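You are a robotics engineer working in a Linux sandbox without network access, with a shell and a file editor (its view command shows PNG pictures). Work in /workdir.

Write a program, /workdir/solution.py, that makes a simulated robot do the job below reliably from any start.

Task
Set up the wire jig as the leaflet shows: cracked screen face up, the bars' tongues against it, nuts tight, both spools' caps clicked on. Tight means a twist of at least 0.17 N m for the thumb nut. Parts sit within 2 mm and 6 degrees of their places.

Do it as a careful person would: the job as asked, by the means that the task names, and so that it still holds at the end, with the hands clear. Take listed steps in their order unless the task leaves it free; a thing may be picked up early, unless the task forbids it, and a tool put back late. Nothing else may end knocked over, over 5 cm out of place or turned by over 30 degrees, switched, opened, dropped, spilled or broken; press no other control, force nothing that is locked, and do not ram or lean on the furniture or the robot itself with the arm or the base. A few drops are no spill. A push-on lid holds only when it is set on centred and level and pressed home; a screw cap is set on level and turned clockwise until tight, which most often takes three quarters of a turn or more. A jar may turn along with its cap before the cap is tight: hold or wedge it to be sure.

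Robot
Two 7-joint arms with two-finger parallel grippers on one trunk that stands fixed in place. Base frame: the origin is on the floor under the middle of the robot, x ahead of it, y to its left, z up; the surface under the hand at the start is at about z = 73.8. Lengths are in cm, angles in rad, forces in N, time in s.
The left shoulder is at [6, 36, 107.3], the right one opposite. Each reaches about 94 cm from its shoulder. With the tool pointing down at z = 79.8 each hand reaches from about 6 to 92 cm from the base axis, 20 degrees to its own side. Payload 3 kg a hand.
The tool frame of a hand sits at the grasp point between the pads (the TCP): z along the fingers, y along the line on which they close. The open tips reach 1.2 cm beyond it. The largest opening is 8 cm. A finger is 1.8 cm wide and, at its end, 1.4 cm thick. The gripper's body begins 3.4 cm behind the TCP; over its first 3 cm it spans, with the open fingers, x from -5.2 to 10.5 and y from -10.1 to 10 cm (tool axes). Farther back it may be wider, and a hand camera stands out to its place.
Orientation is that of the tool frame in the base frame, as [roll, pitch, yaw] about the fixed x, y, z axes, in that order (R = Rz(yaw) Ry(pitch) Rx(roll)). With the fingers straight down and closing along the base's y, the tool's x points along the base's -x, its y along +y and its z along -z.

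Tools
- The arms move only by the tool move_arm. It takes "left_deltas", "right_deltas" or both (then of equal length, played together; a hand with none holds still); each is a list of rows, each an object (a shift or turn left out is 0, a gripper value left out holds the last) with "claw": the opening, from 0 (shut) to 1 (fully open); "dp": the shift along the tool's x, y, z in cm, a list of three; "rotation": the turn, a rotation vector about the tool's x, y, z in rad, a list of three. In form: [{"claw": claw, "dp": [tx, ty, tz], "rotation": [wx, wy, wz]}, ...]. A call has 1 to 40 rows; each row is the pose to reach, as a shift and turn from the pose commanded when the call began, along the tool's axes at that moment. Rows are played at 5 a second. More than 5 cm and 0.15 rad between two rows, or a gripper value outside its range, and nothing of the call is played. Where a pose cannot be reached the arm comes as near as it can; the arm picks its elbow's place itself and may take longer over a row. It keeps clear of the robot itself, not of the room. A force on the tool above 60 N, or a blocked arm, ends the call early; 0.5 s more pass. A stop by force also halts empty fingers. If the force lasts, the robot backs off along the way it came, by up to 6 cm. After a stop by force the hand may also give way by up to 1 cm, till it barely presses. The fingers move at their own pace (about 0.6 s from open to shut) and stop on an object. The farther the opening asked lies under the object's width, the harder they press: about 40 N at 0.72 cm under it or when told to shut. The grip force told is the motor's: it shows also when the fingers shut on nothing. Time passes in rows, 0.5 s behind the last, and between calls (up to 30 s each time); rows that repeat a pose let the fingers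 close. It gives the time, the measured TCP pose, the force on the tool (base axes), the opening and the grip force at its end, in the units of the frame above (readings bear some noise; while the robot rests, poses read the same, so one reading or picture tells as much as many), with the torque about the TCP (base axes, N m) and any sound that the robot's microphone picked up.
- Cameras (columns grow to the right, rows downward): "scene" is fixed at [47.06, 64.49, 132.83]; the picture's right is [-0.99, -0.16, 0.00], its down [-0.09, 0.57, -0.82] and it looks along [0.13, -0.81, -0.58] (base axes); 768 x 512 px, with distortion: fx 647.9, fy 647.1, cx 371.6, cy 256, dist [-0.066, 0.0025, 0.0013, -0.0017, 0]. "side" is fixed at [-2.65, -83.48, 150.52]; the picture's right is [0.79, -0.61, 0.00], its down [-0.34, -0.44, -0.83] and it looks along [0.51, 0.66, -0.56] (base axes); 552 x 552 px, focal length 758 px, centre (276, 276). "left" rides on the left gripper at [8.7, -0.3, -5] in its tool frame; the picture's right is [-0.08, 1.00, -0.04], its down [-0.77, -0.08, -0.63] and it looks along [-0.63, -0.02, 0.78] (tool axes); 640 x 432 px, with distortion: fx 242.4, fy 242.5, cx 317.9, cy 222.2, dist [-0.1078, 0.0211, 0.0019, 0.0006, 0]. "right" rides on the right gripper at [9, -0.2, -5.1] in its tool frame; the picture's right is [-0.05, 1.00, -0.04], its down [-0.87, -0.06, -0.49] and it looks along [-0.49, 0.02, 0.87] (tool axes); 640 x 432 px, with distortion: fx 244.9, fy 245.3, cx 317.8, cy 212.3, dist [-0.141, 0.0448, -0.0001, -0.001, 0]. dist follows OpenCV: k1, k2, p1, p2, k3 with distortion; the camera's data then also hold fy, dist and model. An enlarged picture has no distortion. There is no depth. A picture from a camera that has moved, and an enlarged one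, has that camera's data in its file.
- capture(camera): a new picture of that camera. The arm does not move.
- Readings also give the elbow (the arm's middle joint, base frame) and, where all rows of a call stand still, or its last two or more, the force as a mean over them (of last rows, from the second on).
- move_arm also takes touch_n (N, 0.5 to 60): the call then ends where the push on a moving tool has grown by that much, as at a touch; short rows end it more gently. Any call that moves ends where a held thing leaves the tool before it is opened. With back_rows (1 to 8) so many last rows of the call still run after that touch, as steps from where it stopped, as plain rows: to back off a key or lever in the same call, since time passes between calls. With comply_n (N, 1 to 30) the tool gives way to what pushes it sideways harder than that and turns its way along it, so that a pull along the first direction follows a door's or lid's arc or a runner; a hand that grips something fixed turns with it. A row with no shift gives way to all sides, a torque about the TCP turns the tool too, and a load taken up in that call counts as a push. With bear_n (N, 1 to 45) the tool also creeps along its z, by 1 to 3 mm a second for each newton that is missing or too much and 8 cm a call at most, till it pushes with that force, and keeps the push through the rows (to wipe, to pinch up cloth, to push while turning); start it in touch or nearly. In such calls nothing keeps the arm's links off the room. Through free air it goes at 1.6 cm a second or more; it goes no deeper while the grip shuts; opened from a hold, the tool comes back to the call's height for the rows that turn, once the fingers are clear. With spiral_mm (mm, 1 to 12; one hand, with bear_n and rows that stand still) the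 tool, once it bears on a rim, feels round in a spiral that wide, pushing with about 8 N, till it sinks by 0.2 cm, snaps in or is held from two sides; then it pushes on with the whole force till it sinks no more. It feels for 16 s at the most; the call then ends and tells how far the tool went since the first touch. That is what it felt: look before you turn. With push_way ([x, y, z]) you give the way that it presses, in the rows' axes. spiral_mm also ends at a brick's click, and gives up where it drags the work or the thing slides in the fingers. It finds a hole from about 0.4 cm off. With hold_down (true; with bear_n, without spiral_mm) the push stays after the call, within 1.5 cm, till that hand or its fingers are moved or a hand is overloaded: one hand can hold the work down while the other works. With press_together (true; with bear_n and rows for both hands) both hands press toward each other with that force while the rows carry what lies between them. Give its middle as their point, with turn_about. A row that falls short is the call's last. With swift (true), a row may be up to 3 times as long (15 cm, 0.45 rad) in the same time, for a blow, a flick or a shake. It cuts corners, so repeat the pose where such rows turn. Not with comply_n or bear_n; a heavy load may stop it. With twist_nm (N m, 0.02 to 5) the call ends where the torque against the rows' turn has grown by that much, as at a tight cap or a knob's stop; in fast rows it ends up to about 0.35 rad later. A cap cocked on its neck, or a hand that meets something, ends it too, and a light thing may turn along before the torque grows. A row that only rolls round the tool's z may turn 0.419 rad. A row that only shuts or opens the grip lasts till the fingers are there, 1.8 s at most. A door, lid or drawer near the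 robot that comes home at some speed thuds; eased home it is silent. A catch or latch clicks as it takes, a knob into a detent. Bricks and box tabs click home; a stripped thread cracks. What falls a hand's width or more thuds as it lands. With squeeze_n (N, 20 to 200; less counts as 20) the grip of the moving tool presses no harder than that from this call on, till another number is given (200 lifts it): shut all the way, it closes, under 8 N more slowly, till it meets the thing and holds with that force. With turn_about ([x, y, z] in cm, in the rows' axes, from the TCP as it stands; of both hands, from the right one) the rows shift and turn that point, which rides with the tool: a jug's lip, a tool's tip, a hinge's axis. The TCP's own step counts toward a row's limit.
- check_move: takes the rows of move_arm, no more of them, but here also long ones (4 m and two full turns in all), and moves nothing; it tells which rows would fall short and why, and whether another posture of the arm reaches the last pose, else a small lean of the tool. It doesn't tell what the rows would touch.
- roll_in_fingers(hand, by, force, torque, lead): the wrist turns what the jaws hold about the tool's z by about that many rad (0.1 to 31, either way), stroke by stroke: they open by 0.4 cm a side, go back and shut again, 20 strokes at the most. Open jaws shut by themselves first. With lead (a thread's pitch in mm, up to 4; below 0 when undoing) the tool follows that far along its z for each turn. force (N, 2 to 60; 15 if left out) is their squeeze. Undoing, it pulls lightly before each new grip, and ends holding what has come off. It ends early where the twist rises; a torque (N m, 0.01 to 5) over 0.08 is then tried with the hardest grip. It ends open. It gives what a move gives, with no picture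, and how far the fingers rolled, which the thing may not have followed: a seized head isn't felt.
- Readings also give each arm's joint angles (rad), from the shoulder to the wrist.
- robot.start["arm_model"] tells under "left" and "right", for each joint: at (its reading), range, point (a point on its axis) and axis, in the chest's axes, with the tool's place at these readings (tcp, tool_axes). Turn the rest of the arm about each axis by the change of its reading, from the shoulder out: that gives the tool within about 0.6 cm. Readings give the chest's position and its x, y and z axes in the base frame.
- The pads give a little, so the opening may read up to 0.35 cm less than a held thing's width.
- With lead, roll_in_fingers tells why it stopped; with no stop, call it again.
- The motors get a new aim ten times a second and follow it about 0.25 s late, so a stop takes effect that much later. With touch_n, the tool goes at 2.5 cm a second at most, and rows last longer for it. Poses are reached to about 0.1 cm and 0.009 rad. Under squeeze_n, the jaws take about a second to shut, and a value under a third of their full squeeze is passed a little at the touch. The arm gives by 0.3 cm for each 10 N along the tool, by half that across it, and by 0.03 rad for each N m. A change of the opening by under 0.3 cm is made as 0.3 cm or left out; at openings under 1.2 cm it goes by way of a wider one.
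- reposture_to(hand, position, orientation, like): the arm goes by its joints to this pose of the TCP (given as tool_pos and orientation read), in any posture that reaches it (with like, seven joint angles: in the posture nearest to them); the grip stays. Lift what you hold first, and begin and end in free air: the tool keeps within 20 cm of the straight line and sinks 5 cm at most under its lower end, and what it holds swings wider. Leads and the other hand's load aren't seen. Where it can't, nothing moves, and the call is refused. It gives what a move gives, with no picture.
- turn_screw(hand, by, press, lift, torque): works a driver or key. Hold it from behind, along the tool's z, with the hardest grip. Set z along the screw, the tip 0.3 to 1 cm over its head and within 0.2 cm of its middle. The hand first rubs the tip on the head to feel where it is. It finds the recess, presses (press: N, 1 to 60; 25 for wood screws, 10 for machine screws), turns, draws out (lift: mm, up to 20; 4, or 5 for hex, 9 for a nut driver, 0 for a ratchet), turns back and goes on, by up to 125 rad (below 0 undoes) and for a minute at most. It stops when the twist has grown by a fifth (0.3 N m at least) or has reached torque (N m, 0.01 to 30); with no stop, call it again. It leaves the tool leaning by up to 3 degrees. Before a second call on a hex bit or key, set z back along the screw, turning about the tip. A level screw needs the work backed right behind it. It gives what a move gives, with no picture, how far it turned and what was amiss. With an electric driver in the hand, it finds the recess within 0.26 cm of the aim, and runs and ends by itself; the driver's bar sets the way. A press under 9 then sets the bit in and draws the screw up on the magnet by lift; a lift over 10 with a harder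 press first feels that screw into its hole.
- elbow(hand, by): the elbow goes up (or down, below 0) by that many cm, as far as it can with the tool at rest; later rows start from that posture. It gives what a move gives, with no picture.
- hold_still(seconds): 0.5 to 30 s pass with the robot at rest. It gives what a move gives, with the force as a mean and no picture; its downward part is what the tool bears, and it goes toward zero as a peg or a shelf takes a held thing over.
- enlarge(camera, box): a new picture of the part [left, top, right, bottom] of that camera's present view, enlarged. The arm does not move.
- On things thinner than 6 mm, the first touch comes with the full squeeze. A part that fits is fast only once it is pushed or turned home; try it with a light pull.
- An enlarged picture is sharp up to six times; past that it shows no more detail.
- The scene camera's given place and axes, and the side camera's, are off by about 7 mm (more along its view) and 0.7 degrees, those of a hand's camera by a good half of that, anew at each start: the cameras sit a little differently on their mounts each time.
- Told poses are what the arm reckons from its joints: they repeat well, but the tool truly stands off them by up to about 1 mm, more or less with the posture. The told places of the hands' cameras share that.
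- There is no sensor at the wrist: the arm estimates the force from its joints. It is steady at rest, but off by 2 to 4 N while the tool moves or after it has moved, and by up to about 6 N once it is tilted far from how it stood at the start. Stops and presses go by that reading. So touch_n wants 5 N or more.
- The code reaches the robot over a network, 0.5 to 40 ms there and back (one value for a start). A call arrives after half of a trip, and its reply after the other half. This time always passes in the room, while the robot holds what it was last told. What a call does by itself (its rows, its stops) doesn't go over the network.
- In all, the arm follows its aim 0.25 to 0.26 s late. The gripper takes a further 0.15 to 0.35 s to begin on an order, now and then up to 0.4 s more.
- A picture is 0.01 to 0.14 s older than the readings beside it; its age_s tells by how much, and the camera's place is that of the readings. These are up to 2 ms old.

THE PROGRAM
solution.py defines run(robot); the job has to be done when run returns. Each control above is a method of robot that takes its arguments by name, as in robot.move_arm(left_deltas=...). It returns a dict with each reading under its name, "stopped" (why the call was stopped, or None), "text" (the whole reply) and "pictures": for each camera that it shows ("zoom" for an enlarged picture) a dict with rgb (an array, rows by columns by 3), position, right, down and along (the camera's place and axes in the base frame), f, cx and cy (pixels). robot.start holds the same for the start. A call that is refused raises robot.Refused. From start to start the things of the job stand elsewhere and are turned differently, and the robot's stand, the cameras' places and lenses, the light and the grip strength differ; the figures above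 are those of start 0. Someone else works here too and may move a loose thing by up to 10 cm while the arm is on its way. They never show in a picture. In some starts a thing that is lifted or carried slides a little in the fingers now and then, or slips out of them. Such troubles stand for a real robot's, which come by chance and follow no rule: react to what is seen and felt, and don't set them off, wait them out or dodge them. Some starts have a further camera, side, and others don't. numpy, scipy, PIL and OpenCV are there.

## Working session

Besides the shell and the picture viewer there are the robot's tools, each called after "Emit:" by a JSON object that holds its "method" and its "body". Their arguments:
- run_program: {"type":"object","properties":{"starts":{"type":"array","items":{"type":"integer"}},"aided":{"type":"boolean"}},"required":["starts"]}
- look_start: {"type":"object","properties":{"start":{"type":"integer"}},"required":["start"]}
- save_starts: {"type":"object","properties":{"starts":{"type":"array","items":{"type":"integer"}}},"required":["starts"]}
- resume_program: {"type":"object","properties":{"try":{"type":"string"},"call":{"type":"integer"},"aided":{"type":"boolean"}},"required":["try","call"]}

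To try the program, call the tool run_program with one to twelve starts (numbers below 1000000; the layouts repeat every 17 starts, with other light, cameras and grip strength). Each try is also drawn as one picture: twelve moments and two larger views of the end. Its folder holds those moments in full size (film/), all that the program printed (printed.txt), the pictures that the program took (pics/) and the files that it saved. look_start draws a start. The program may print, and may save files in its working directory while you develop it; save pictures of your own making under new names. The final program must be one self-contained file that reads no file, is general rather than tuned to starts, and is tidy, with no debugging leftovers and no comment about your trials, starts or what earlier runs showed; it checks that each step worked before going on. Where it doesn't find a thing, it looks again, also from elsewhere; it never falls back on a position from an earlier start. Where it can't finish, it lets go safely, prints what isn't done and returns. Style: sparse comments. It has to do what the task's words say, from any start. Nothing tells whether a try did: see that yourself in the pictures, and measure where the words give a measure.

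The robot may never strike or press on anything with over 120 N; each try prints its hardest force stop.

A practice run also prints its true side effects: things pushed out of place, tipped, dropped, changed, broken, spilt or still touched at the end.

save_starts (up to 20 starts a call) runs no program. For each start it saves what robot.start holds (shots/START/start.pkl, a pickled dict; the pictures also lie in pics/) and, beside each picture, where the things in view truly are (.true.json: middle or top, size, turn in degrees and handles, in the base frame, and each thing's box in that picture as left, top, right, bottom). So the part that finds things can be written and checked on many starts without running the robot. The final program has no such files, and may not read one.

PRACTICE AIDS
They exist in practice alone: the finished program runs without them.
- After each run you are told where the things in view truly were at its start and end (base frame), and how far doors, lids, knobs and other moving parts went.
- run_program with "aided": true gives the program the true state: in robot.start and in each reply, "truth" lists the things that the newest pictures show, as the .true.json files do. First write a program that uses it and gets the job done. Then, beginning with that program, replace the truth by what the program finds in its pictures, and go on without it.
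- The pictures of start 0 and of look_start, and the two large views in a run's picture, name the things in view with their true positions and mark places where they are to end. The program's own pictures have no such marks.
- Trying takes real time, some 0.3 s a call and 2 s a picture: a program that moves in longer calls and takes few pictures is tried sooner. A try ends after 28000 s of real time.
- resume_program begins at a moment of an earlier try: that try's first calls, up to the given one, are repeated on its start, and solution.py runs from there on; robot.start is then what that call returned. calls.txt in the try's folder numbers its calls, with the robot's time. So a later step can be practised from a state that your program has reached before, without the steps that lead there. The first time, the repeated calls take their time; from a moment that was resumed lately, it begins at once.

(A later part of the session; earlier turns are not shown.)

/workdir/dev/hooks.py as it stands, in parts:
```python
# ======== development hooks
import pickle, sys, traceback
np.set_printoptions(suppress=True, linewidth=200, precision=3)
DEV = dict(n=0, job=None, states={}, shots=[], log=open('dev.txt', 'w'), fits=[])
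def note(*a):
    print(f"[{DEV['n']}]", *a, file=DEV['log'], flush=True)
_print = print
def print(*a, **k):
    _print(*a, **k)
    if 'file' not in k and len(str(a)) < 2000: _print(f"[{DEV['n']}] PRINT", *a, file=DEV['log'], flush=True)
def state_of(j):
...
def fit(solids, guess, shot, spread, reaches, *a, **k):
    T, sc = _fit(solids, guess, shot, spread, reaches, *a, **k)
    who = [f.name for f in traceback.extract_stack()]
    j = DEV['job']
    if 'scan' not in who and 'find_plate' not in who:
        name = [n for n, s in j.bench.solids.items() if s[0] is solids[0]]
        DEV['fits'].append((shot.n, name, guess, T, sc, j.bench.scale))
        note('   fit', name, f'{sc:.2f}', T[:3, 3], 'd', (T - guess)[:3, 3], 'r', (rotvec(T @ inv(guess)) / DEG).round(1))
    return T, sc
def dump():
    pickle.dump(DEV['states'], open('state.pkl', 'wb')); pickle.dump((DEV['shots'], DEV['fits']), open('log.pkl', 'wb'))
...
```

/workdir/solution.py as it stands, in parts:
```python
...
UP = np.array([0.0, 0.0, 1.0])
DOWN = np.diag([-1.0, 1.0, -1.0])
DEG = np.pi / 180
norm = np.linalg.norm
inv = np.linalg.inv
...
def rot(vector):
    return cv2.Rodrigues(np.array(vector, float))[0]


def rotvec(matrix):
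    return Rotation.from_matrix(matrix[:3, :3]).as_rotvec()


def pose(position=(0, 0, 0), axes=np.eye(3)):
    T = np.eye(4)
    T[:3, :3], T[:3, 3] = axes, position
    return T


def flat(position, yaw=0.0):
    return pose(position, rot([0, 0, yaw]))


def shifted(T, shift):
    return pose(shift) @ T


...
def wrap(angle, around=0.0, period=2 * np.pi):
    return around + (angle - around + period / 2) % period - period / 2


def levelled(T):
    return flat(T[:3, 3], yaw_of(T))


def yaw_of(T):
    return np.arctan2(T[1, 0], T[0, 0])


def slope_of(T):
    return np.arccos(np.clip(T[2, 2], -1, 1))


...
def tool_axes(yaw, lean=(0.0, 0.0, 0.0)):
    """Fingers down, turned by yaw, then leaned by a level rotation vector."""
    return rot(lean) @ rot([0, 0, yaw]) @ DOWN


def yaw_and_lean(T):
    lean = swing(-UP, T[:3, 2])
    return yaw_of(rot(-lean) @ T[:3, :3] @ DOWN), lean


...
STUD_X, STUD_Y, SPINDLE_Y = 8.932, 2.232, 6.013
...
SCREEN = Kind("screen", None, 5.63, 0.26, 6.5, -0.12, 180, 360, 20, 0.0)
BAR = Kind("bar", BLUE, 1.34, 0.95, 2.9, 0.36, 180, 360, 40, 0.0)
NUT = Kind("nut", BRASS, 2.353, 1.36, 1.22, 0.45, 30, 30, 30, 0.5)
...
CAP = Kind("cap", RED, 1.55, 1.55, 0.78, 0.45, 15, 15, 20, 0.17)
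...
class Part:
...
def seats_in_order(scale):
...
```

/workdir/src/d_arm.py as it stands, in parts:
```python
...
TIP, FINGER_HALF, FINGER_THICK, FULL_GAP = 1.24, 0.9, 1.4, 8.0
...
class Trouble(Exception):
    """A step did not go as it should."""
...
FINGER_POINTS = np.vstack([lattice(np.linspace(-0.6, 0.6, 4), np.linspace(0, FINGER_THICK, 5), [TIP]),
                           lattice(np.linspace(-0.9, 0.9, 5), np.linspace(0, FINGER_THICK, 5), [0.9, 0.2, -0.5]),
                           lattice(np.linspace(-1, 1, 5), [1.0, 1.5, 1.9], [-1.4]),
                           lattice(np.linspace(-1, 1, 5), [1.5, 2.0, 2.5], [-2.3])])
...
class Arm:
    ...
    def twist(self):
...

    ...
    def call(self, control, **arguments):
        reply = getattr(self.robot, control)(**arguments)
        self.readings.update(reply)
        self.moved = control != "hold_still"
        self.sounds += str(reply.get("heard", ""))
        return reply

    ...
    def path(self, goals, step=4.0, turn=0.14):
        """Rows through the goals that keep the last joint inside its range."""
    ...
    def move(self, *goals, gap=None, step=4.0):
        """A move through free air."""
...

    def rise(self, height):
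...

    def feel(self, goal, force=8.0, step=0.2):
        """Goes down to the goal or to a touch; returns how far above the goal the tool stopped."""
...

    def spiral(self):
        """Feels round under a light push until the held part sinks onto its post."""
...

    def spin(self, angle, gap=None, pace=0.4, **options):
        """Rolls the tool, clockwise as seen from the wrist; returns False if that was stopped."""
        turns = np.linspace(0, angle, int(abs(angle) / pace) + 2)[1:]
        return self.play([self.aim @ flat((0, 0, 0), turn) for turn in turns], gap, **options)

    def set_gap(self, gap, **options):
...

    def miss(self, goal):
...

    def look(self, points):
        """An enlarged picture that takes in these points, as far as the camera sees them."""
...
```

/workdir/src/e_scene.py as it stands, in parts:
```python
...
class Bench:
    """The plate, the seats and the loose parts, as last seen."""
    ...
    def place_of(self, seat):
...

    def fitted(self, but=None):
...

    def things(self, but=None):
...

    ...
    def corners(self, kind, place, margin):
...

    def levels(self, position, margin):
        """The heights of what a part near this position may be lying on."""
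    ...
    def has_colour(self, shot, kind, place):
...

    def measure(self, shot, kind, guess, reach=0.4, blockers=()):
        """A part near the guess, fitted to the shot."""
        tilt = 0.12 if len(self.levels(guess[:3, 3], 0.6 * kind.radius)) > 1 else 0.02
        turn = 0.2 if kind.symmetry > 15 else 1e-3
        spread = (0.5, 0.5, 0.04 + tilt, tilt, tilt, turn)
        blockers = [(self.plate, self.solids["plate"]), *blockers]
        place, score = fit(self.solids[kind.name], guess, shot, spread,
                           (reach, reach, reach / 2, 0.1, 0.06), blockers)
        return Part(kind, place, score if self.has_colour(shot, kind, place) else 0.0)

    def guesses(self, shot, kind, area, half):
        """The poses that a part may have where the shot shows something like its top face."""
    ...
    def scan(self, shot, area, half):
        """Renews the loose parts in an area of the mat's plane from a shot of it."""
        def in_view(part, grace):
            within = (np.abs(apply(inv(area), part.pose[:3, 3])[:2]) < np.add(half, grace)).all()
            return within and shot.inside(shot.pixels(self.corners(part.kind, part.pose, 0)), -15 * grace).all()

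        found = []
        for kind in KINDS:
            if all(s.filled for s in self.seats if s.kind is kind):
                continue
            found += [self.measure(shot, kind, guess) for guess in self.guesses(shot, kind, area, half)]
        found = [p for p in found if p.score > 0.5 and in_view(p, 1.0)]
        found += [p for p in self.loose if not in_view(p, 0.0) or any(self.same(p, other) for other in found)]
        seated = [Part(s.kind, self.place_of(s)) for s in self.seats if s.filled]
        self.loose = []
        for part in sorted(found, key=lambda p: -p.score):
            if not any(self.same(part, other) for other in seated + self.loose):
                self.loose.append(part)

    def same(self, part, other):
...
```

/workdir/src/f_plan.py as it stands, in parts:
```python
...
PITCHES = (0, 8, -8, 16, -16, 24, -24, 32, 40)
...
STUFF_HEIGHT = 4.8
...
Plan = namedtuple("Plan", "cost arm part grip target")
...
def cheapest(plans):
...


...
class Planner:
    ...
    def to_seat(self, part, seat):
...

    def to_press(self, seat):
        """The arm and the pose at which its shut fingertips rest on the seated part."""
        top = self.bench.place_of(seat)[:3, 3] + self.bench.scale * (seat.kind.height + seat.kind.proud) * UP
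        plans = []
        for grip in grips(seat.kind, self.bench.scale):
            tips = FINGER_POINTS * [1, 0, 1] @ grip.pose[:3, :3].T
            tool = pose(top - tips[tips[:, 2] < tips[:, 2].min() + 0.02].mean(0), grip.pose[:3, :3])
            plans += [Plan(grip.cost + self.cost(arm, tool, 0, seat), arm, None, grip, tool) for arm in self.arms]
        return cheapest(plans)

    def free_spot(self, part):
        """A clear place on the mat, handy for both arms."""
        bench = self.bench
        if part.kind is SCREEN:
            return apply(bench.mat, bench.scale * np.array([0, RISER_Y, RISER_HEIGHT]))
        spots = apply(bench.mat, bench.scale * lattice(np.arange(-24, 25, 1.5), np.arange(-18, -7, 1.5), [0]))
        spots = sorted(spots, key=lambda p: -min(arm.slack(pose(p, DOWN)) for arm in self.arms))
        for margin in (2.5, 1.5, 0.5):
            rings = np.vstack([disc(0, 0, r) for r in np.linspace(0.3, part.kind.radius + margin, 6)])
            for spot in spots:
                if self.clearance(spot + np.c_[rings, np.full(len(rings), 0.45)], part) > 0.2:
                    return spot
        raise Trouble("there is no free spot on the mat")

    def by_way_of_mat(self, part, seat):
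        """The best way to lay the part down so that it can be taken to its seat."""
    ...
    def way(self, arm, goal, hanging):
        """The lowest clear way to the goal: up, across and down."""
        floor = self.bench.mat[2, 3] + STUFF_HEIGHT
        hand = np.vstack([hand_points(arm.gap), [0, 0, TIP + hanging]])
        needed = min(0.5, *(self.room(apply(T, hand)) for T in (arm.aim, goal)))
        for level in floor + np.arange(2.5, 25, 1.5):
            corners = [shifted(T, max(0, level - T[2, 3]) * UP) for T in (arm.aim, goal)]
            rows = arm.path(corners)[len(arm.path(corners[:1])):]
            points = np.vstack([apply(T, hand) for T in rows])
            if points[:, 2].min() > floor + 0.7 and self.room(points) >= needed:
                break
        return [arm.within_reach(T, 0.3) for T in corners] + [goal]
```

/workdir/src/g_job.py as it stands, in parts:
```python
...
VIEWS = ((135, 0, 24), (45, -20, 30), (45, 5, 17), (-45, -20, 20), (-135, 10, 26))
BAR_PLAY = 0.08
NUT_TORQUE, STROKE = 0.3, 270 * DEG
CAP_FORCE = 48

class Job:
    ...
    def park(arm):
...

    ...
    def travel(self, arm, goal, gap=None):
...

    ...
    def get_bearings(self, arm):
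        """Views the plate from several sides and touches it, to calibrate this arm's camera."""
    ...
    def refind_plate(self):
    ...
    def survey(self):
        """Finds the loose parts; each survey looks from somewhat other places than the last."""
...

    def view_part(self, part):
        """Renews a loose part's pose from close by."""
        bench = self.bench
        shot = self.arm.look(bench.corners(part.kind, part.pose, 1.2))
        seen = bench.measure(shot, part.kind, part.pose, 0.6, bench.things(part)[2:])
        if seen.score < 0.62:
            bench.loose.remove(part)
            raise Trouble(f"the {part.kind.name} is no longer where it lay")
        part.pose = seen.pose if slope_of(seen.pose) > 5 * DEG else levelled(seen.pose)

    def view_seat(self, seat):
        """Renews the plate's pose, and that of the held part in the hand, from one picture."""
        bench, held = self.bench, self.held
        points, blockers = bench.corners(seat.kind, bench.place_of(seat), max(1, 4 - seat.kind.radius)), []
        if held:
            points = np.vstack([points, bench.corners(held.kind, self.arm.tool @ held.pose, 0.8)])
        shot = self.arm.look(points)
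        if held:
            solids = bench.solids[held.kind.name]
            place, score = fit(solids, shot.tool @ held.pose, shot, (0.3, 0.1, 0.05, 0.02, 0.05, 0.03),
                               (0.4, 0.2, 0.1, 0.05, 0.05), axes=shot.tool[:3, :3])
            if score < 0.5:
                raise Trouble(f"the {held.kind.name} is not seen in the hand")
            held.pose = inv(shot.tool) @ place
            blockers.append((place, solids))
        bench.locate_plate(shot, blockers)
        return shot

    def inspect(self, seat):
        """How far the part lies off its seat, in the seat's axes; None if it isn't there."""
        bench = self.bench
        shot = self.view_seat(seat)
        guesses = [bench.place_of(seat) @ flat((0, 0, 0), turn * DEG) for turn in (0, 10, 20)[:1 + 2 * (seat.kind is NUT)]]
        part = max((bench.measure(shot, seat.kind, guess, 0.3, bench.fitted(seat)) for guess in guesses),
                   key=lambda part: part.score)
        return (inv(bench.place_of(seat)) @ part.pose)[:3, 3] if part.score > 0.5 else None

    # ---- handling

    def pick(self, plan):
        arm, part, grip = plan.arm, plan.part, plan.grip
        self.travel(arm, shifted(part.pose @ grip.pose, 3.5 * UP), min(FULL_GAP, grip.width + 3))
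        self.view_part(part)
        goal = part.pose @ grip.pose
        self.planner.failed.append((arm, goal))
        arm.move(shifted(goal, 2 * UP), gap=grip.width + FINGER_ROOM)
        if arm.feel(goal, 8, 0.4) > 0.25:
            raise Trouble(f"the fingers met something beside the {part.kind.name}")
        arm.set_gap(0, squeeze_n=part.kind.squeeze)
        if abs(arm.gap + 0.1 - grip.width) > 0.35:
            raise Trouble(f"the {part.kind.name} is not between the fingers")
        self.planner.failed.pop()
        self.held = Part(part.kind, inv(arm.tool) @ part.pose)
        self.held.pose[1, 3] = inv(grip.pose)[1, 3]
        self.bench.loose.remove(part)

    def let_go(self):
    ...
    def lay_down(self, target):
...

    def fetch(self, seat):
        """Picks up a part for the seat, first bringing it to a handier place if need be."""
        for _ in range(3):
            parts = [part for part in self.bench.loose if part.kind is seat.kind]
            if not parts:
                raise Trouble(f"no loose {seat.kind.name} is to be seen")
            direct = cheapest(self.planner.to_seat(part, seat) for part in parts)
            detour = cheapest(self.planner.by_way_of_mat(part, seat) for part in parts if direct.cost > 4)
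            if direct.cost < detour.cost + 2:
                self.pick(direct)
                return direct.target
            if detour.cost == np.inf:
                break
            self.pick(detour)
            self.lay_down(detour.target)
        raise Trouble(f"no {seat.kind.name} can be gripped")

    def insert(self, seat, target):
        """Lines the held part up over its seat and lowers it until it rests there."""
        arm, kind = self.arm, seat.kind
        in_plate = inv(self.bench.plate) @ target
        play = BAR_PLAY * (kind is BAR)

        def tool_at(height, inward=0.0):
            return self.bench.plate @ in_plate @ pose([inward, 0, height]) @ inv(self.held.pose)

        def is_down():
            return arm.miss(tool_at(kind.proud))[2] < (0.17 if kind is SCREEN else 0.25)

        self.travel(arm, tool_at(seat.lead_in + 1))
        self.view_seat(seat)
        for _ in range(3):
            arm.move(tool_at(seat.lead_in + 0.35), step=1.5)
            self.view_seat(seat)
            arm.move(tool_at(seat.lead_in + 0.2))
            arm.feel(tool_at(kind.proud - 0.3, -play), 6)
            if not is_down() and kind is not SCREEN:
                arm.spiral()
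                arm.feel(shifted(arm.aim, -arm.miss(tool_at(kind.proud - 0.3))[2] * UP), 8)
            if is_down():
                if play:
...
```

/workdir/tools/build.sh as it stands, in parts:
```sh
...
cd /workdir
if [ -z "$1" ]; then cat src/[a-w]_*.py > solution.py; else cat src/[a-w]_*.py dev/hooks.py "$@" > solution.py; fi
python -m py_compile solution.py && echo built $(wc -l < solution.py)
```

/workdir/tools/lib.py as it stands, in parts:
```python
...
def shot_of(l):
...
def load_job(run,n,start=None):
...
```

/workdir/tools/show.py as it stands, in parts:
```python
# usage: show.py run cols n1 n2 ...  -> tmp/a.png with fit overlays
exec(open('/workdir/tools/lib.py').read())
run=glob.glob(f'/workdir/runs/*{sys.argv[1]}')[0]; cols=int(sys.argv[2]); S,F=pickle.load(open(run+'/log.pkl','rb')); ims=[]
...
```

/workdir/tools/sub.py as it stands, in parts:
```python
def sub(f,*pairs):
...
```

View /workdir/tmp/a.png

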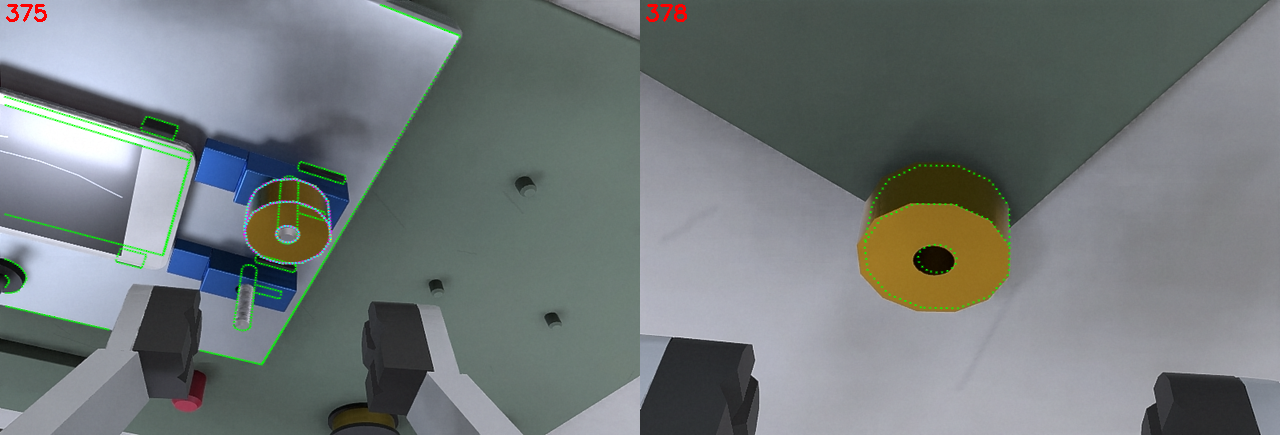

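```bash
cd /workdir && python - <<'EOF'
import sys; sys.path.insert(0,'/workdir/tools')
from sub import sub
sub('e_scene.py',("""            found += [self.measure(shot, kind, guess) for guess in self.guesses(shot, kind, area, half)]
""","""            found += [self.measure(shot, kind, guess) for guess in self.guesses(shot, kind, area, half)]
"""),
("""    def measure(self, shot, kind, guess, reach=0.4, blockers=()):
        \"\"\"A part near the guess, fitted to the shot.\"\"\"""","""    def measure(self, shot, kind, guess, blockers=()):
        \"\"\"A loose part near the guess, fitted to the shot.\"\"\""""),
("""        place, score = fit(self.solids[kind.name], guess, shot, spread,
                           (reach, reach, reach / 2, 0.1, 0.06), blockers)
        return Part(kind, place, score if self.has_colour(shot, kind, place) else 0.0)
""","""        place, score = fit(self.solids[kind.name], guess, shot, spread, (0.4, 0.4, 0.2, 0.1, 0.06), blockers)
        score -= 0.1 * (place[2, 3] < max(self.levels(place[:3, 3], 0.3)) - 0.4)
        return Part(kind, place, score * self.has_colour(shot, kind, place))

    def measure_seated(self, shot, seat):
        \"\"\"The part that best fits the shot at this seat, fastened or not.\"\"\"
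        kind, parts = seat.kind, []
        play = 0.3 if kind is SCREEN else 0.05
        spread = (play, play, 0.2, 0.03, 0.03, 0.1 if kind.symmetry > 15 else 1e-3)
        blockers = [(self.plate, self.solids["plate"]), *self.fitted(seat)]
        for height in {0, kind.proud / 2, kind.proud}:
            for turn in (0, 10, 20) if kind is NUT else (0,):
                guess = self.place_of(seat) @ flat((0, 0, height), turn * DEG)
                place, score = fit(self.solids[kind.name], guess, shot, spread, (0.4, 0.2, 0.1, 0.08, 0.06), blockers)
                parts.append(Part(kind, place, score * self.has_colour(shot, kind, place)))
        return max(parts, key=lambda part: part.score)
"""))
s=open('src/g_job.py').read()
def cut(s,a,b,new):
    i=s.index(a); j=s.index(b) if b else len(s); return s[:i]+new+s[j:]
s=cut(s,"    def view_part(","    def view_seat(",'''    def view_part(self, part):
        """Renews a loose part's pose from close by; tells whether it lies about as expected."""
        bench, kind = self.bench, part.kind
        shot = self.arm.look(bench.corners(kind, part.pose, 1.8))
        area = flat([*part.pose[:2, 3], bench.mat[2, 3]])
        seen = max((bench.measure(shot, kind, guess, bench.things(part)[2:])
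                    for guess in (part.pose, *bench.guesses(shot, kind, area, (1.5, 1.5)))
                    if bench.same(Part(kind, guess), part)), key=lambda p: p.score)
        if seen.score < 0.6:
            bench.loose.remove(part)
            raise Trouble(f"the {kind.name} is no longer where it lay")
        turn = yaw_of(seen.pose) - yaw_of(part.pose)
        least_turn = wrap(turn, 0, kind.symmetry * DEG)
        expected = norm((seen.pose - part.pose)[:3, 3]) < 0.4 and (abs(least_turn) < 0.15 or kind.symmetry <= 30)
        part.pose = seen.pose if slope_of(seen.pose) > 5 * DEG else levelled(seen.pose)
        part.pose, part.score = part.pose @ flat((0, 0, 0), least_turn - turn), seen.score
        return expected

''')
s=cut(s,"    def inspect(","    # ---- handling",'''    def sits(self, seat, proud):
        """Looks whether the seat's part is in place; one that is askew there counts as loose again."""
        bench, kind = self.bench, seat.kind
        part = bench.measure_seated(self.view_seat(seat), seat)
        off = inv(bench.place_of(seat)) @ part.pose
        print("  sits", seat.label, round(part.score, 2), off[:3, 3], rotvec(off) / DEG)
        turned = abs(yaw_of(off)) * (kind.symmetry == 360)
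        seat.filled = bool(part.score > 0.45 and norm(off[:2, 3]) < (0.12 if kind is SCREEN else 0.18)
                           and -0.2 < off[2, 3] < kind.proud + 0.16 and max(slope_of(off), turned) < 4.5 * DEG)
        if part.score > 0.45 and not seat.filled:
            bench.loose = [p for p in bench.loose if not bench.same(p, part)] + [part]
        return seat.filled and off[2, 3] < proud + 0.16

''')
s=cut(s,"    def pick(","        self.planner.failed.append",'''    def approach(self, plan):
        above = shifted(plan.part.pose @ plan.grip.pose, 3.5 * UP)
        self.travel(plan.arm, above, min(FULL_GAP, plan.grip.width + 3))
        return self.view_part(plan.part)

    def pick(self, plan):
        arm, part, grip = plan.arm, plan.part, plan.grip
        goal = part.pose @ grip.pose
''')
s=cut(s,"    def fetch(",None,'''    def fetch(self, seat):
        """Picks up a part for the seat, first bringing it to a handier place if need be."""
        bench, planner = self.bench, self.planner
        parts = [part for part in bench.loose if part.kind is seat.kind]
        parts = [part for part in parts if part.pose[2, 3] > bench.plate[2, 3] - 0.3] or parts
        if not parts:
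            raise Trouble(f"no loose {seat.kind.name} is to be seen")
        for _ in range(6):
            direct = cheapest(planner.to_seat(part, seat) for part in parts)
            detour = cheapest(planner.by_way_of_mat(part, seat) for part in parts if direct.cost > 4)
            plan = direct if direct.cost < detour.cost + 2 else detour
            if plan.cost == np.inf:
                break
            if self.approach(plan):
                self.pick(plan)
                if plan is direct:
                    return plan.target
                self.lay_down(plan.target)
                parts = bench.loose[-1:]
        raise Trouble(f"no {seat.kind.name} can be gripped")

    def insert(self, seat, target):
        """Lines the held part up over its seat, lowers it until it rests there and lets go."""
        arm, bench, kind = self.arm, self.bench, seat.kind
        in_plate = inv(bench.plate) @ target

        def tool_at(height, back=0.0):
            return bench.plate @ in_plate @ pose([-back, 0, height]) @ inv(self.held.pose)

        def height():
            return arm.miss(tool_at(0))[2]

        self.travel(arm, tool_at(seat.lead_in + 1))
        self.view_seat(seat)
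        for back in np.array([0.12, 0.2, 0.28]) * (kind is BAR):
            arm.move(tool_at(seat.lead_in + 0.4), step=1.5)
            self.view_seat(seat)
            arm.move(tool_at(seat.lead_in + 0.2))
            if kind is not SCREEN and arm.feel(tool_at(seat.lead_in - 0.6), 6) > 0.25:
                arm.spiral()
            if kind.proud + 0.2 < height() < seat.lead_in - 0.3 or kind is SCREEN:
                arm.feel(tool_at(kind.proud - 0.3, 2 * back), 7)
            if height() < kind.proud + 0.3:
                if kind in (SCREEN, BAR):
                    self.bed_in(bench.plate @ in_plate, tool_at(height()), 0.1 * (kind is BAR))
                seat.filled = True
                return self.let_go()
        raise Trouble(f"the {kind.name} does not go down onto its seat")

    def bed_in(self, place, tool, inward):
        """Shakes the part down between its guides and slides it inward."""
        steps = [(0, 0.1, -0.3), (0, 0.1, -0.3), (0, -0.1, -0.3), (0, -0.1, -0.3), (0, 0, -0.3), (inward, 0, -0.1)]
        self.arm.play([shifted(tool, place[:3, :3] @ step) for step in steps])

    def hover(self, seat):
        plan = self.planner.to_touch(seat)
        self.travel(plan.arm, shifted(plan.target, 2.5 * UP), seat.kind.width + 2)
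        return plan.arm

    def draw_plate_near(self):
        """Slides the plate a little by its near spindle if a stud is at the limit of reach."""
        bench = self.bench
        studs = [pose(bench.place_of(seat)[:3, 3] + 1.6 * UP, DOWN) for seat in bench.seats if seat.kind is BAR]
        slack = min(max(arm.slack(stud) for arm in self.arms) for stud in studs)
        distance = min(3 - slack, MAX_DRAW + (inv(bench.mat) @ bench.plate)[1, 3])
        if slack > 1.5 or distance < 0.5:
            return
        grip = bench.plate @ pose([0, -SPINDLE_Y * bench.scale, 0.8 + TIP], tool_axes(np.pi / 2))
        arm = max(self.arms, key=lambda arm: arm.slack(grip))
        self.travel(arm, shifted(grip, 3 * UP), 2.5)
        if arm.feel(grip, 8, 0.4) > 0.25:
            raise Trouble("the fingers met something beside the spindle")
        arm.set_gap(0, squeeze_n=40)
        arm.play(arm.path([shifted(grip, -distance * bench.plate[:3, 1])], 0.3))
        self.let_go()
        self.refind_plate()

    # ---- fastening

    def tighten(self, seat):
        """Runs the nut down in long strokes until it holds against a firm twist."""
        bench, arm = self.bench, self.hover(seat)
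        nut = bench.measure_seated(self.view_seat(seat), seat).pose
        facet, opening = NUT.flats * DEG, bench.scale * NUT.width + 0.55
        yaw = wrap(yaw_of(nut), yaw_and_lean(arm.aim)[0], facet)
        grip = pose([*nut[:2, 3], bench.place_of(seat)[2, 3] + NUT.grip + TIP], tool_axes(yaw))
        arm.move(shifted(grip, 2 * UP), gap=opening)
        if arm.feel(grip, 8, 0.4) > 0.25:
            raise Trouble("the fingers met something beside the nut")
        for _ in range(15):
            arm.spin(-facet * round((STROKE / 2 - arm.wrist) / facet))
            arm.set_gap(0, squeeze_n=NUT_SQUEEZE)
            stopped = not arm.spin(STROKE, twist_nm=NUT_STOP)
            arm.set_gap(opening)
            if stopped and self.proof_torque(opening) > NUT_TIGHT:
                return arm.rise(grip[2, 3] + 3.5)
        raise Trouble("the nut does not get tight")

    def proof_torque(self, opening):
        """Twists the nut a little more. What the reading drops by on letting go is free of offsets."""
        arm = self.arm
        if arm.wrist < 0:
            arm.spin(-60 * DEG)
        arm.set_gap(0)
        arm.spin(0.2, pace=0.07)
        loaded, T = arm.twist, arm.tool
        arm.set_gap(opening)
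        print("  twist", round(loaded - arm.twist, 2), round(-arm.miss(T)[5] / 0.03, 2))
        return loaded - arm.twist

    def press_home(self, seat):
        """Presses the cap down with shut fingers, giving way sideways, until it clicks."""
        if self.clicked():
            return
        plan = self.planner.to_touch(seat)
        arm = plan.arm
        self.travel(arm, shifted(plan.target, 1.5 * UP), 0)
        arm.set_gap(0)
        rest = arm.force
        arm.feel(shifted(plan.target, -0.5 * UP), 6)
        for _ in range(20):
            push = arm.force - rest
            if self.clicked() or push[2] > CAP_FORCE or not arm.play([shifted(arm.aim, [*(0.01 * push[:2]), -0.25])]):
                break
        arm.move(shifted(plan.target, 2.5 * UP), step=1)
        arm.set_gap(CAP.width + 2)
        if not self.clicked():
            raise Trouble("the cap did not click")

    def clicked(self):
        return any(word in arm.sounds for arm in self.arms for word in ("snap", "click"))

    # ---- the steps

    def fit_part(self, seat):
        kind = seat.kind
        if not seat.filled:
            if kind in (BAR, NUT):
                self.draw_plate_near()
            target = self.fetch(seat)
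            for arm in self.arms:
                arm.sounds = ""
            self.insert(seat, target)
            if not self.sits(seat, kind.proud):
                raise Trouble(f"the {kind.name} does not sit right")
        if kind.proud:
            (self.tighten if kind is NUT else self.press_home)(seat)
            if not self.sits(seat, 0):
                raise Trouble(f"the {kind.name} is not fully down")
        seat.done = True

    def free_hand(self):
        """Gets the working hand clear, laying down what it still holds."""
        arm = self.arm
        if not self.held or arm.gap < 0.6:
            return self.let_go()
        arm.rise(self.bench.mat[2, 3] + STUFF_HEIGHT + 3)
        self.lay_down(self.planner.to_put_away(arm, self.held))

    def take_stock(self, seat):
        self.free_hand()
        self.refind_plate()
        self.survey()
        self.hover(seat)
        self.sits(seat, seat.kind.proud)

    def work(self):
        for arm in self.arms:
            persist(lambda: self.get_bearings(arm), lambda: arm.rise(100), 3)
        self.survey()
        for seat in self.bench.seats:
            persist(lambda: self.fit_part(seat), lambda: self.take_stock(seat), 7)

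    def withdraw(self):
        with suppress(Trouble):
            if self.held or self.arm.readings[self.arm.hand + "_gripper_force"] > 5:
                self.free_hand()
        for arm in self.arms:
            with suppress(Trouble):
                self.park(arm)

    def undone(self):
        return [seat.label for seat in (self.bench.seats if self.bench else seats_in_order(1)) if not seat.done]


def persist(step, recover, attempts):
    for attempt in range(attempts):
        try:
            if attempt:
                recover()
            return step()
        except Trouble as trouble:
            print(f"Trouble: {trouble}")
    raise Trouble("no attempts are left")


def run(robot):
    job = Job(robot)
    with suppress(Trouble):
        job.work()
    job.withdraw()
    print("Not done: " + ", ".join(job.undone()) if job.undone() else "The wire jig is set up.")
''')
open('src/g_job.py','w').write(s)
sub('g_job.py',("BAR_PLAY = 0.08\nNUT_TORQUE, STROKE = 0.3, 270 * DEG\n","MAX_DRAW = 4.0\nSTROKE, NUT_SQUEEZE, NUT_STOP, NUT_TIGHT = 270 * DEG, 50, 0.28, 0.22\n"))
s=open('src/f_plan.py').read()
s=cut(s,"    def to_press(","    def free_spot(",'''    def to_touch(self, seat):
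        """The arm and the pose at which its shut fingertips would rest on the seated part."""
        kind, plans = seat.kind, []
        top = self.bench.place_of(seat)[:3, 3] + self.bench.scale * max(kind.height + kind.proud, seat.lead_in) * UP
        for yaw in range(0, 360, 15):
            for pitch in PITCHES[:1 if kind is NUT else None]:
                axes = tool_axes(yaw * DEG) @ rot([0, pitch * DEG, 0])
                tips = FINGER_POINTS * [1, 0, 1] @ axes.T
                tool = pose(top - tips[tips[:, 2] < tips[:, 2].min() + 0.02].mean(0), axes)
                for arm in self.arms:
                    cost = self.cost(arm, shifted(tool, 0.5 * UP), 0, seat) + norm(arm.miss(tool)) / 20
                    plans.append(Plan(cost + abs(pitch) / 8, arm, None, None, tool))
        if cheapest(plans).cost == np.inf:
            raise Trouble(f"the seat of the {seat.label} is out of reach")
        return cheapest(plans)

    def to_put_away(self, arm, held):
        spot = self.free_spot(held)
        return min((flat(spot, yaw * DEG) for yaw in range(0, 360, 15)),
                   key=lambda target: self.cost(arm, shifted(target @ inv(held.pose), 0.1 * UP), arm.gap, held))

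''')
open('src/f_plan.py','w').write(s)
sub('f_plan.py',("""        floor = self.bench.mat[2, 3] + STUFF_HEIGHT
""","""        floor = self.bench.mat[2, 3] + STUFF_HEIGHT
"""))
sub('d_arm.py',("""        reply = getattr(self.robot, control)(**arguments)
        self.readings""","""        try:
            reply = getattr(self.robot, control)(**arguments)
        except self.robot.Refused as refusal:
            raise Trouble(f"{control} was refused: {refusal}") from refusal
        self.readings"""),("def spin(self, angle, gap=None, pace","def spin(self, angle, pace"),("for turn in turns], gap, **options)","for turn in turns], **options)"))
s=open('dev/hooks.py').read()
s=s.replace("""def print(*a, **k):
    _print(*a, **k)
""","""def print(*a, **k):
    if 'file' in k or not str(a[0]).startswith('  '): _print(*a, **k)
""").replace("'scan' not in who and","'scan' not in who and 'measure_seated' not in who and 'view_part' not in who and")
s=s.replace("        dump()\n","        dump(); note('REAL', round(time.time() - T0), 'CPU', round(time.process_time()))\n").replace("import pickle, sys, traceback","import pickle, sys, traceback, time\nT0 = time.time()")
s+='''
_vp = Job.view_part
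def view_part(self, part):
    g = part.pose; r = _vp(self, part); DEV['fits'].append((DEV['n'], [part.kind.name], g, part.pose, part.score, self.bench.scale))
    note('   part', part.kind.name, f'{part.score:.2f}', part.pose[:3, 3], 'd', (part.pose - g)[:3, 3], 'r', (rotvec(part.pose @ inv(g)) / DEG).round(1), r); return r
Job.view_part = view_part
_ms = Bench.measure_seated
def measure_seated(self, shot, seat):
    p = _ms(self, shot, seat); DEV['fits'].append((DEV['n'], [p.kind.name], p.pose, p.pose, p.score, self.scale)); return p
Bench.measure_seated = measure_seated
'''
open('dev/hooks.py','w').write(s)
EOF
echo "run = dev(run)" > dev/full.py; tools/build.sh dev/full.py; python -m pyflakes solution.py 2>/dev/null | head; cat > tmp/u.py <<'EOF'
exec(open('tools/lib.py').read())
j=load_job('019_start16',377); B=j.bench; j.arm=j.arms[1]
j.arm.look=lambda p: shot_of(j.shots[378]); p=[p for p in B.loose if p.kind is NUT][0]; print(j.view_part(p),p.pose[:3,3],p.score)
for n,k in ((73,0),(93,1),(112,2),(133,3),(152,4),(227,5),(296,6),(375,7)):
    j=load_job('019_start16',n-1); j.arm=j.arms[1]; j.arm.look=lambda p: shot_of(j.shots[n]); t=time.time(); print(j.sits(j.bench.seats[k],0),round(time.time()-t,1))
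for s in j.bench.seats: p=j.planner.to_touch(s); print(p.arm.hand,round(p.cost,1),end=' ')
EOF
python tmp/u.py
```

```text
built 1442
False [ 73.574 -28.22   74.673] 0.9710228919153869
  sits cracked screen 0.92 [-0.002  0.036  0.04 ] [-0.137  0.101  0.033]
True 0.1
  sits far left bar 0.79 [-0.009 -0.039  0.059] [0.622 0.601 0.025]
True 0.1
  sits near left bar 0.78 [0.005 0.004 0.056] [-0.279  0.771 -0.027]
True 0.1
  sits far right bar 0.73 [ 0.028 -0.029 -0.057] [ 0.16  -0.381 -0.71 ]
True 0.1
  sits near right bar 0.71 [ 0.016  0.005 -0.033] [-0.334 -0.462 -0.454]
True 0.1
  sits far left nut 0.9 [ 0.013 -0.005  0.008] [-0.004  0.168  8.624]
True 0.3
  sits near left nut 0.84 [-0.002  0.001  0.006] [ 0.015 -0.082 12.378]
True 0.3
  sits far right nut 0.8 [0.01  0.011 0.018] [-0.236  0.008 24.62 ]
True 0.3
left 1.5 left 1.3 left 1.3 left 1.6 left 1.6 left 1.3 left 1.3 left 1.6 left 1.5 left 1.5 left 1.3 left 1.5 left 1.3 
```

```bash
cd /workdir && ls && wc -l src/* && cat src/a_geom.py src/b_models.py
```

```text
__pycache__
dev
old
pics
runs
shots
solution.py
src
start0
tmp
tools
  155 src/a_geom.py
   90 src/b_models.py
  238 src/c_vision.py
  185 src/d_arm.py
  148 src/e_scene.py
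  142 src/f_plan.py
  393 src/g_job.py
 1351 total
"""Sets up the wire jig: screen, four bars, four nuts, two spools, two caps.

Lengths are in cm. A pose is a 4 x 4 matrix. Things are located by fitting the
edges of simple solid models to enlarged pictures of the hand cameras.
"""
from collections import namedtuple
from contextlib import suppress
from itertools import cycle

import cv2
import numpy as np
from scipy.ndimage import gaussian_filter1d
from scipy.spatial.transform import Rotation

UP = np.array([0.0, 0.0, 1.0])
DOWN = np.diag([-1.0, 1.0, -1.0])
DEG = np.pi / 180
norm = np.linalg.norm
inv = np.linalg.inv


# ---------------------------------------------------------------- geometry

def rot(vector):
    return cv2.Rodrigues(np.array(vector, float))[0]


def rotvec(matrix):
    return Rotation.from_matrix(matrix[:3, :3]).as_rotvec()


def pose(position=(0, 0, 0), axes=np.eye(3)):
    T = np.eye(4)
    T[:3, :3], T[:3, 3] = axes, position
    return T


def flat(position, yaw=0.0):
    return pose(position, rot([0, 0, yaw]))


def shifted(T, shift):
    return pose(shift) @ T


def nudged(T, change):
    return pose(T[:3, 3] + change[:3], rot(change[3:6]) @ T[:3, :3])


def apply(T, points):
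    return np.asarray(points, float) @ T[:3, :3].T + T[:3, 3]


def unit(v):
    return v / np.maximum(norm(v, axis=-1, keepdims=True), 1e-9)


def wrap(angle, around=0.0, period=2 * np.pi):
    return around + (angle - around + period / 2) % period - period / 2


def levelled(T):
    return flat(T[:3, 3], yaw_of(T))


def yaw_of(T):
    return np.arctan2(T[1, 0], T[0, 0])


def slope_of(T):
    return np.arccos(np.clip(T[2, 2], -1, 1))


def swing(a, b):
    """The shortest rotation vector that takes direction a to b."""
    axis = np.cross(a, b)
    return unit(axis) * np.arctan2(norm(axis), np.dot(a, b))


def tool_axes(yaw, lean=(0.0, 0.0, 0.0)):
    """Fingers down, turned by yaw, then leaned by a level rotation vector."""
    return rot(lean) @ rot([0, 0, yaw]) @ DOWN


def yaw_and_lean(T):
    lean = swing(-UP, T[:3, 2])
    return yaw_of(rot(-lean) @ T[:3, :3] @ DOWN), lean


class Prism:
    """An upright convex solid. tone names how it stands out; None only hides."""

    halo = 0.04

    def __init__(self, outline, low, high, tone=None, creases=False):
        outline = np.asarray(outline, float)
        n = len(outline)
        self.tone, self.creases, self.solid = tone, creases, high > low
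        self.corners = np.vstack([np.c_[outline, np.full(n, z)] for z in (low, high)])
        run = np.roll(outline, -1, 0) - outline
        sides = unit(np.c_[run[:, 1], -run[:, 0], np.zeros(n)])
        self.normals = np.vstack([sides, -UP, UP])
        self.offsets = np.r_[(sides[:, :2] * outline).sum(1), -low, high]

    def scaled(self, scale, shift=0.0):
        corners = self.corners * scale + shift
        return Prism(corners[:len(corners) // 2, :2], corners[0, 2], corners[-1, 2], self.tone, self.creases)

    def distance(self, points):
        return (points @ self.normals.T - self.offsets).max(1).min()

    def edges(self, eye):
        """Rows of (corner, corner, is on the outline) for the edges that face the eye."""
        facing = self.normals @ eye > self.offsets
        side, bottom, top = facing[:-2], facing[-2], facing[-1]
        n = len(side)
        i = np.arange(n)
        j = (i + 1) % n
        if not self.solid:
            groups = [(i + n, j + n, np.full(n, top), 1)]
        else:
            groups = [(i + n, j + n, side != top, 1), (i, j, side != bottom, 1),
                      (i, i + n, side != np.roll(side, 1), 1),
                      (i + n, j + n, side & top & self.creases, 0)]
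        return np.vstack([np.c_[a[m], b[m], np.full(m.sum(), rim)] for a, b, m, rim in groups])

    def hides(self, points, eye, margin):
        start = points @ self.normals.T - self.offsets
        start[:, :-2] -= margin
        start[:, -2:] += 1e-3
        rate = (eye - points) @ self.normals.T
        t = -start / np.where(np.abs(rate) < 1e-9, 1e-9, rate)
        enters = np.where(rate < 0, t, 0).max(1).clip(0)
        return enters < np.where(rate >= 0, t, 1).min(1)


def box(x, y, half_x, half_y):
    return [x, y] + np.array([[-1, -1], [1, -1], [1, 1], [-1, 1]]) * [half_x, half_y]


def patch(T, half_x, half_y):
    return apply(T, np.c_[box(0, 0, half_x, half_y), np.zeros(4)])


def disc(x, y, radius, sides=32):
    a = np.arange(sides) * 2 * np.pi / sides
    return np.c_[x + radius * np.cos(a), y + radius * np.sin(a)]


def rounded(half_x, half_y, radius):
    arc = np.linspace(np.pi, 1.5 * np.pi, 6)
    return np.vstack([c + radius * np.c_[np.cos(arc + k * np.pi / 2), np.sin(arc + k * np.pi / 2)]
                      for k, c in enumerate(box(0, 0, half_x - radius, half_y - radius))])


# ---------------------------------------------------------------- the things
# Sizes are nominal; the common scale of the kit is measured at each start.
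# The plate's frame lies on its top face, x to the robot's right, y away from it.

STUD_X, STUD_Y, SPINDLE_Y = 8.932, 2.232, 6.013
PLATE_HALF, PLATE_THICK, MAT_THICK = (11.38, 8.28), 1.38, 0.56
PAD_HALF, PAD_TOP, COLLAR_TOP, STUD_TOP, SPINDLE_TOP = (5.728, 2.234), 0.37, 0.29, 2.5, 2.56
CAP_SEAT = 1.56
MAT_MIDDLE, MAT_HALF = (0.0, -6.1), (30.0, 15.5)
RISER_Y, RISER_HALF, RISER_HEIGHT = -15.3, (4.3, 2.1), 0.72
BAR_TAIL, BAR_STEP, BAR_TIP, BAR_HALF = 1.725, 1.525, 2.845, 0.67


def plate_solids():
    solids = [Prism(box(0, 0, PLATE_HALF[0] - 0.02, PLATE_HALF[1] - 0.02), 0, 0, "any"),
              Prism(box(0, 0, *PLATE_HALF), -PLATE_THICK, -0.01),
              Prism(box(0, 0, *PAD_HALF), 0, PAD_TOP, "red", True)]
    for b in (-1, 1):
        solids += [Prism(disc(0, b * SPINDLE_Y, 0.87), 0, COLLAR_TOP, "dark"),
                   Prism(disc(0, b * SPINDLE_Y, 0.366, 16), COLLAR_TOP, SPINDLE_TOP - 0.1, "any")]
        for a in (-1, 1):
            solids += [Prism(box(a * 4.66, b * 2.959, 0.465, 0.089), 0, 0.505, "dark"),
                       Prism(disc(a * STUD_X, b * STUD_Y, 0.281, 16), 0, STUD_TOP - 0.1, "any")]
            solids += [Prism(box(a * 9.709, b * STUD_Y + rib, 0.751, 0.09), 0, 0.215, "dark")
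                       for rib in (-0.825, 0.825)]
    return solids


SOLIDS = {
    "plate": plate_solids(),
    "mat": [Prism(box(*MAT_MIDDLE, *MAT_HALF), -MAT_THICK, 0), Prism(box(0, 0, 99, 99), -9, -MAT_THICK),
            Prism(box(0, RISER_Y, *RISER_HALF), 0, RISER_HEIGHT)],
    "screen": [Prism(rounded(6.016, 2.816, 0.59), 0.26, 0.26, "any"),
               Prism(rounded(6.016, 2.816, 0.59), 0, 0.25),
               Prism(box(0, 0, 4.424, 2.457), 0.26, 0.26, "dark"),
               Prism(box(-5.172, 0, 0.066, 0.578), 0.26, 0.26, "dark")],
    "bar": [Prism(box((BAR_STEP - BAR_TAIL) / 2, 0, (BAR_STEP + BAR_TAIL) / 2, BAR_HALF), 0, 0.95, "blue", True),
            Prism(box((BAR_TIP + BAR_STEP) / 2, 0, (BAR_TIP - BAR_STEP) / 2, BAR_HALF), 0, 0.51, "blue", True),
            Prism(disc(0, 0, 0.355, 20), 0.95, 0.95, "dark")],
    "nut": [Prism(disc(0, 0, 1.218, 24)[1::2], 0.385, 1.36, "brass", True),
            Prism(disc(0, 0, 0.319, 20), 1.36, 1.36, "dark")],
    "spool": [Prism(disc(0, 0, 2.04), 1.07, 1.26, "any", True),
              Prism(disc(0, 0, 2.04), 0, 0.19, "any"),
              Prism(disc(0, 0, 1.85), 0.19, 1.07),
              Prism(disc(0, 0, 0.408, 20), 1.26, 1.26, "any")],
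    "cap": [Prism(disc(0, 0, 0.776), 0, 1.353, "red", True),
            Prism(disc(0, 0, 0.57), 1.353, 1.55),
            Prism(disc(0, 0, 0.583), 1.553, 1.553, "any")],
}

RED, BRASS, BLUE = (-35, 28), (29, 72), (185, 255)

# grip: fingertip height over the part's foot; flats: turn between grips; symmetry: turn that looks alike;
# proud: how high it stands over its seat before it is fastened.
Kind = namedtuple("Kind", "name hues width height radius grip flats symmetry squeeze proud")
SCREEN = Kind("screen", None, 5.63, 0.26, 6.5, -0.12, 180, 360, 20, 0.0)
BAR = Kind("bar", BLUE, 1.34, 0.95, 2.9, 0.36, 180, 360, 40, 0.0)
NUT = Kind("nut", BRASS, 2.353, 1.36, 1.22, 0.45, 30, 30, 30, 0.5)
SPOOL = Kind("spool", None, 4.08, 1.26, 2.04, 0.15, 15, 15, 30, 0.0)
CAP = Kind("cap", RED, 1.55, 1.55, 0.78, 0.45, 15, 15, 20, 0.17)
KINDS = (SCREEN, BAR, NUT, SPOOL, CAP)


class Part:
    def __init__(self, kind, place, score=1.0):
        self.kind, self.pose, self.score = kind, place, score


class Seat:
    """Where a part belongs, in the plate's frame; lead_in is the post's length above it."""

    def __init__(self, kind, label, position, yaw, top, scale):
        self.kind, self.label = kind, f"{label} {kind.name}"
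        self.pose = flat(scale * np.array(position), yaw)
        self.lead_in = scale * (top - position[2])
        self.filled = self.done = False


def seats_in_order(scale):
    studs = [(f"{row} {end}", a * STUD_X, b * STUD_Y) for end, a in (("left", -1), ("right", 1))
             for row, b in (("far", 1), ("near", -1))]
    spindles = [("far", SPINDLE_Y), ("near", -SPINDLE_Y)]
    seats = [(SCREEN, "cracked", (0, 0, PAD_TOP), 0, 0.6)]
    seats += [(BAR, label, (x, y, 0), np.pi * (x > 0), STUD_TOP) for label, x, y in studs]
    seats += [(NUT, label, (x, y, BAR.height), 0, STUD_TOP) for label, x, y in studs]
    seats += [(SPOOL, label, (0, y, COLLAR_TOP), 0, SPINDLE_TOP) for label, y in spindles]
    seats += [(CAP, label, (0, y, CAP_SEAT), 0, SPINDLE_TOP) for label, y in spindles]
    return [Seat(*seat, scale) for seat in seats]
```

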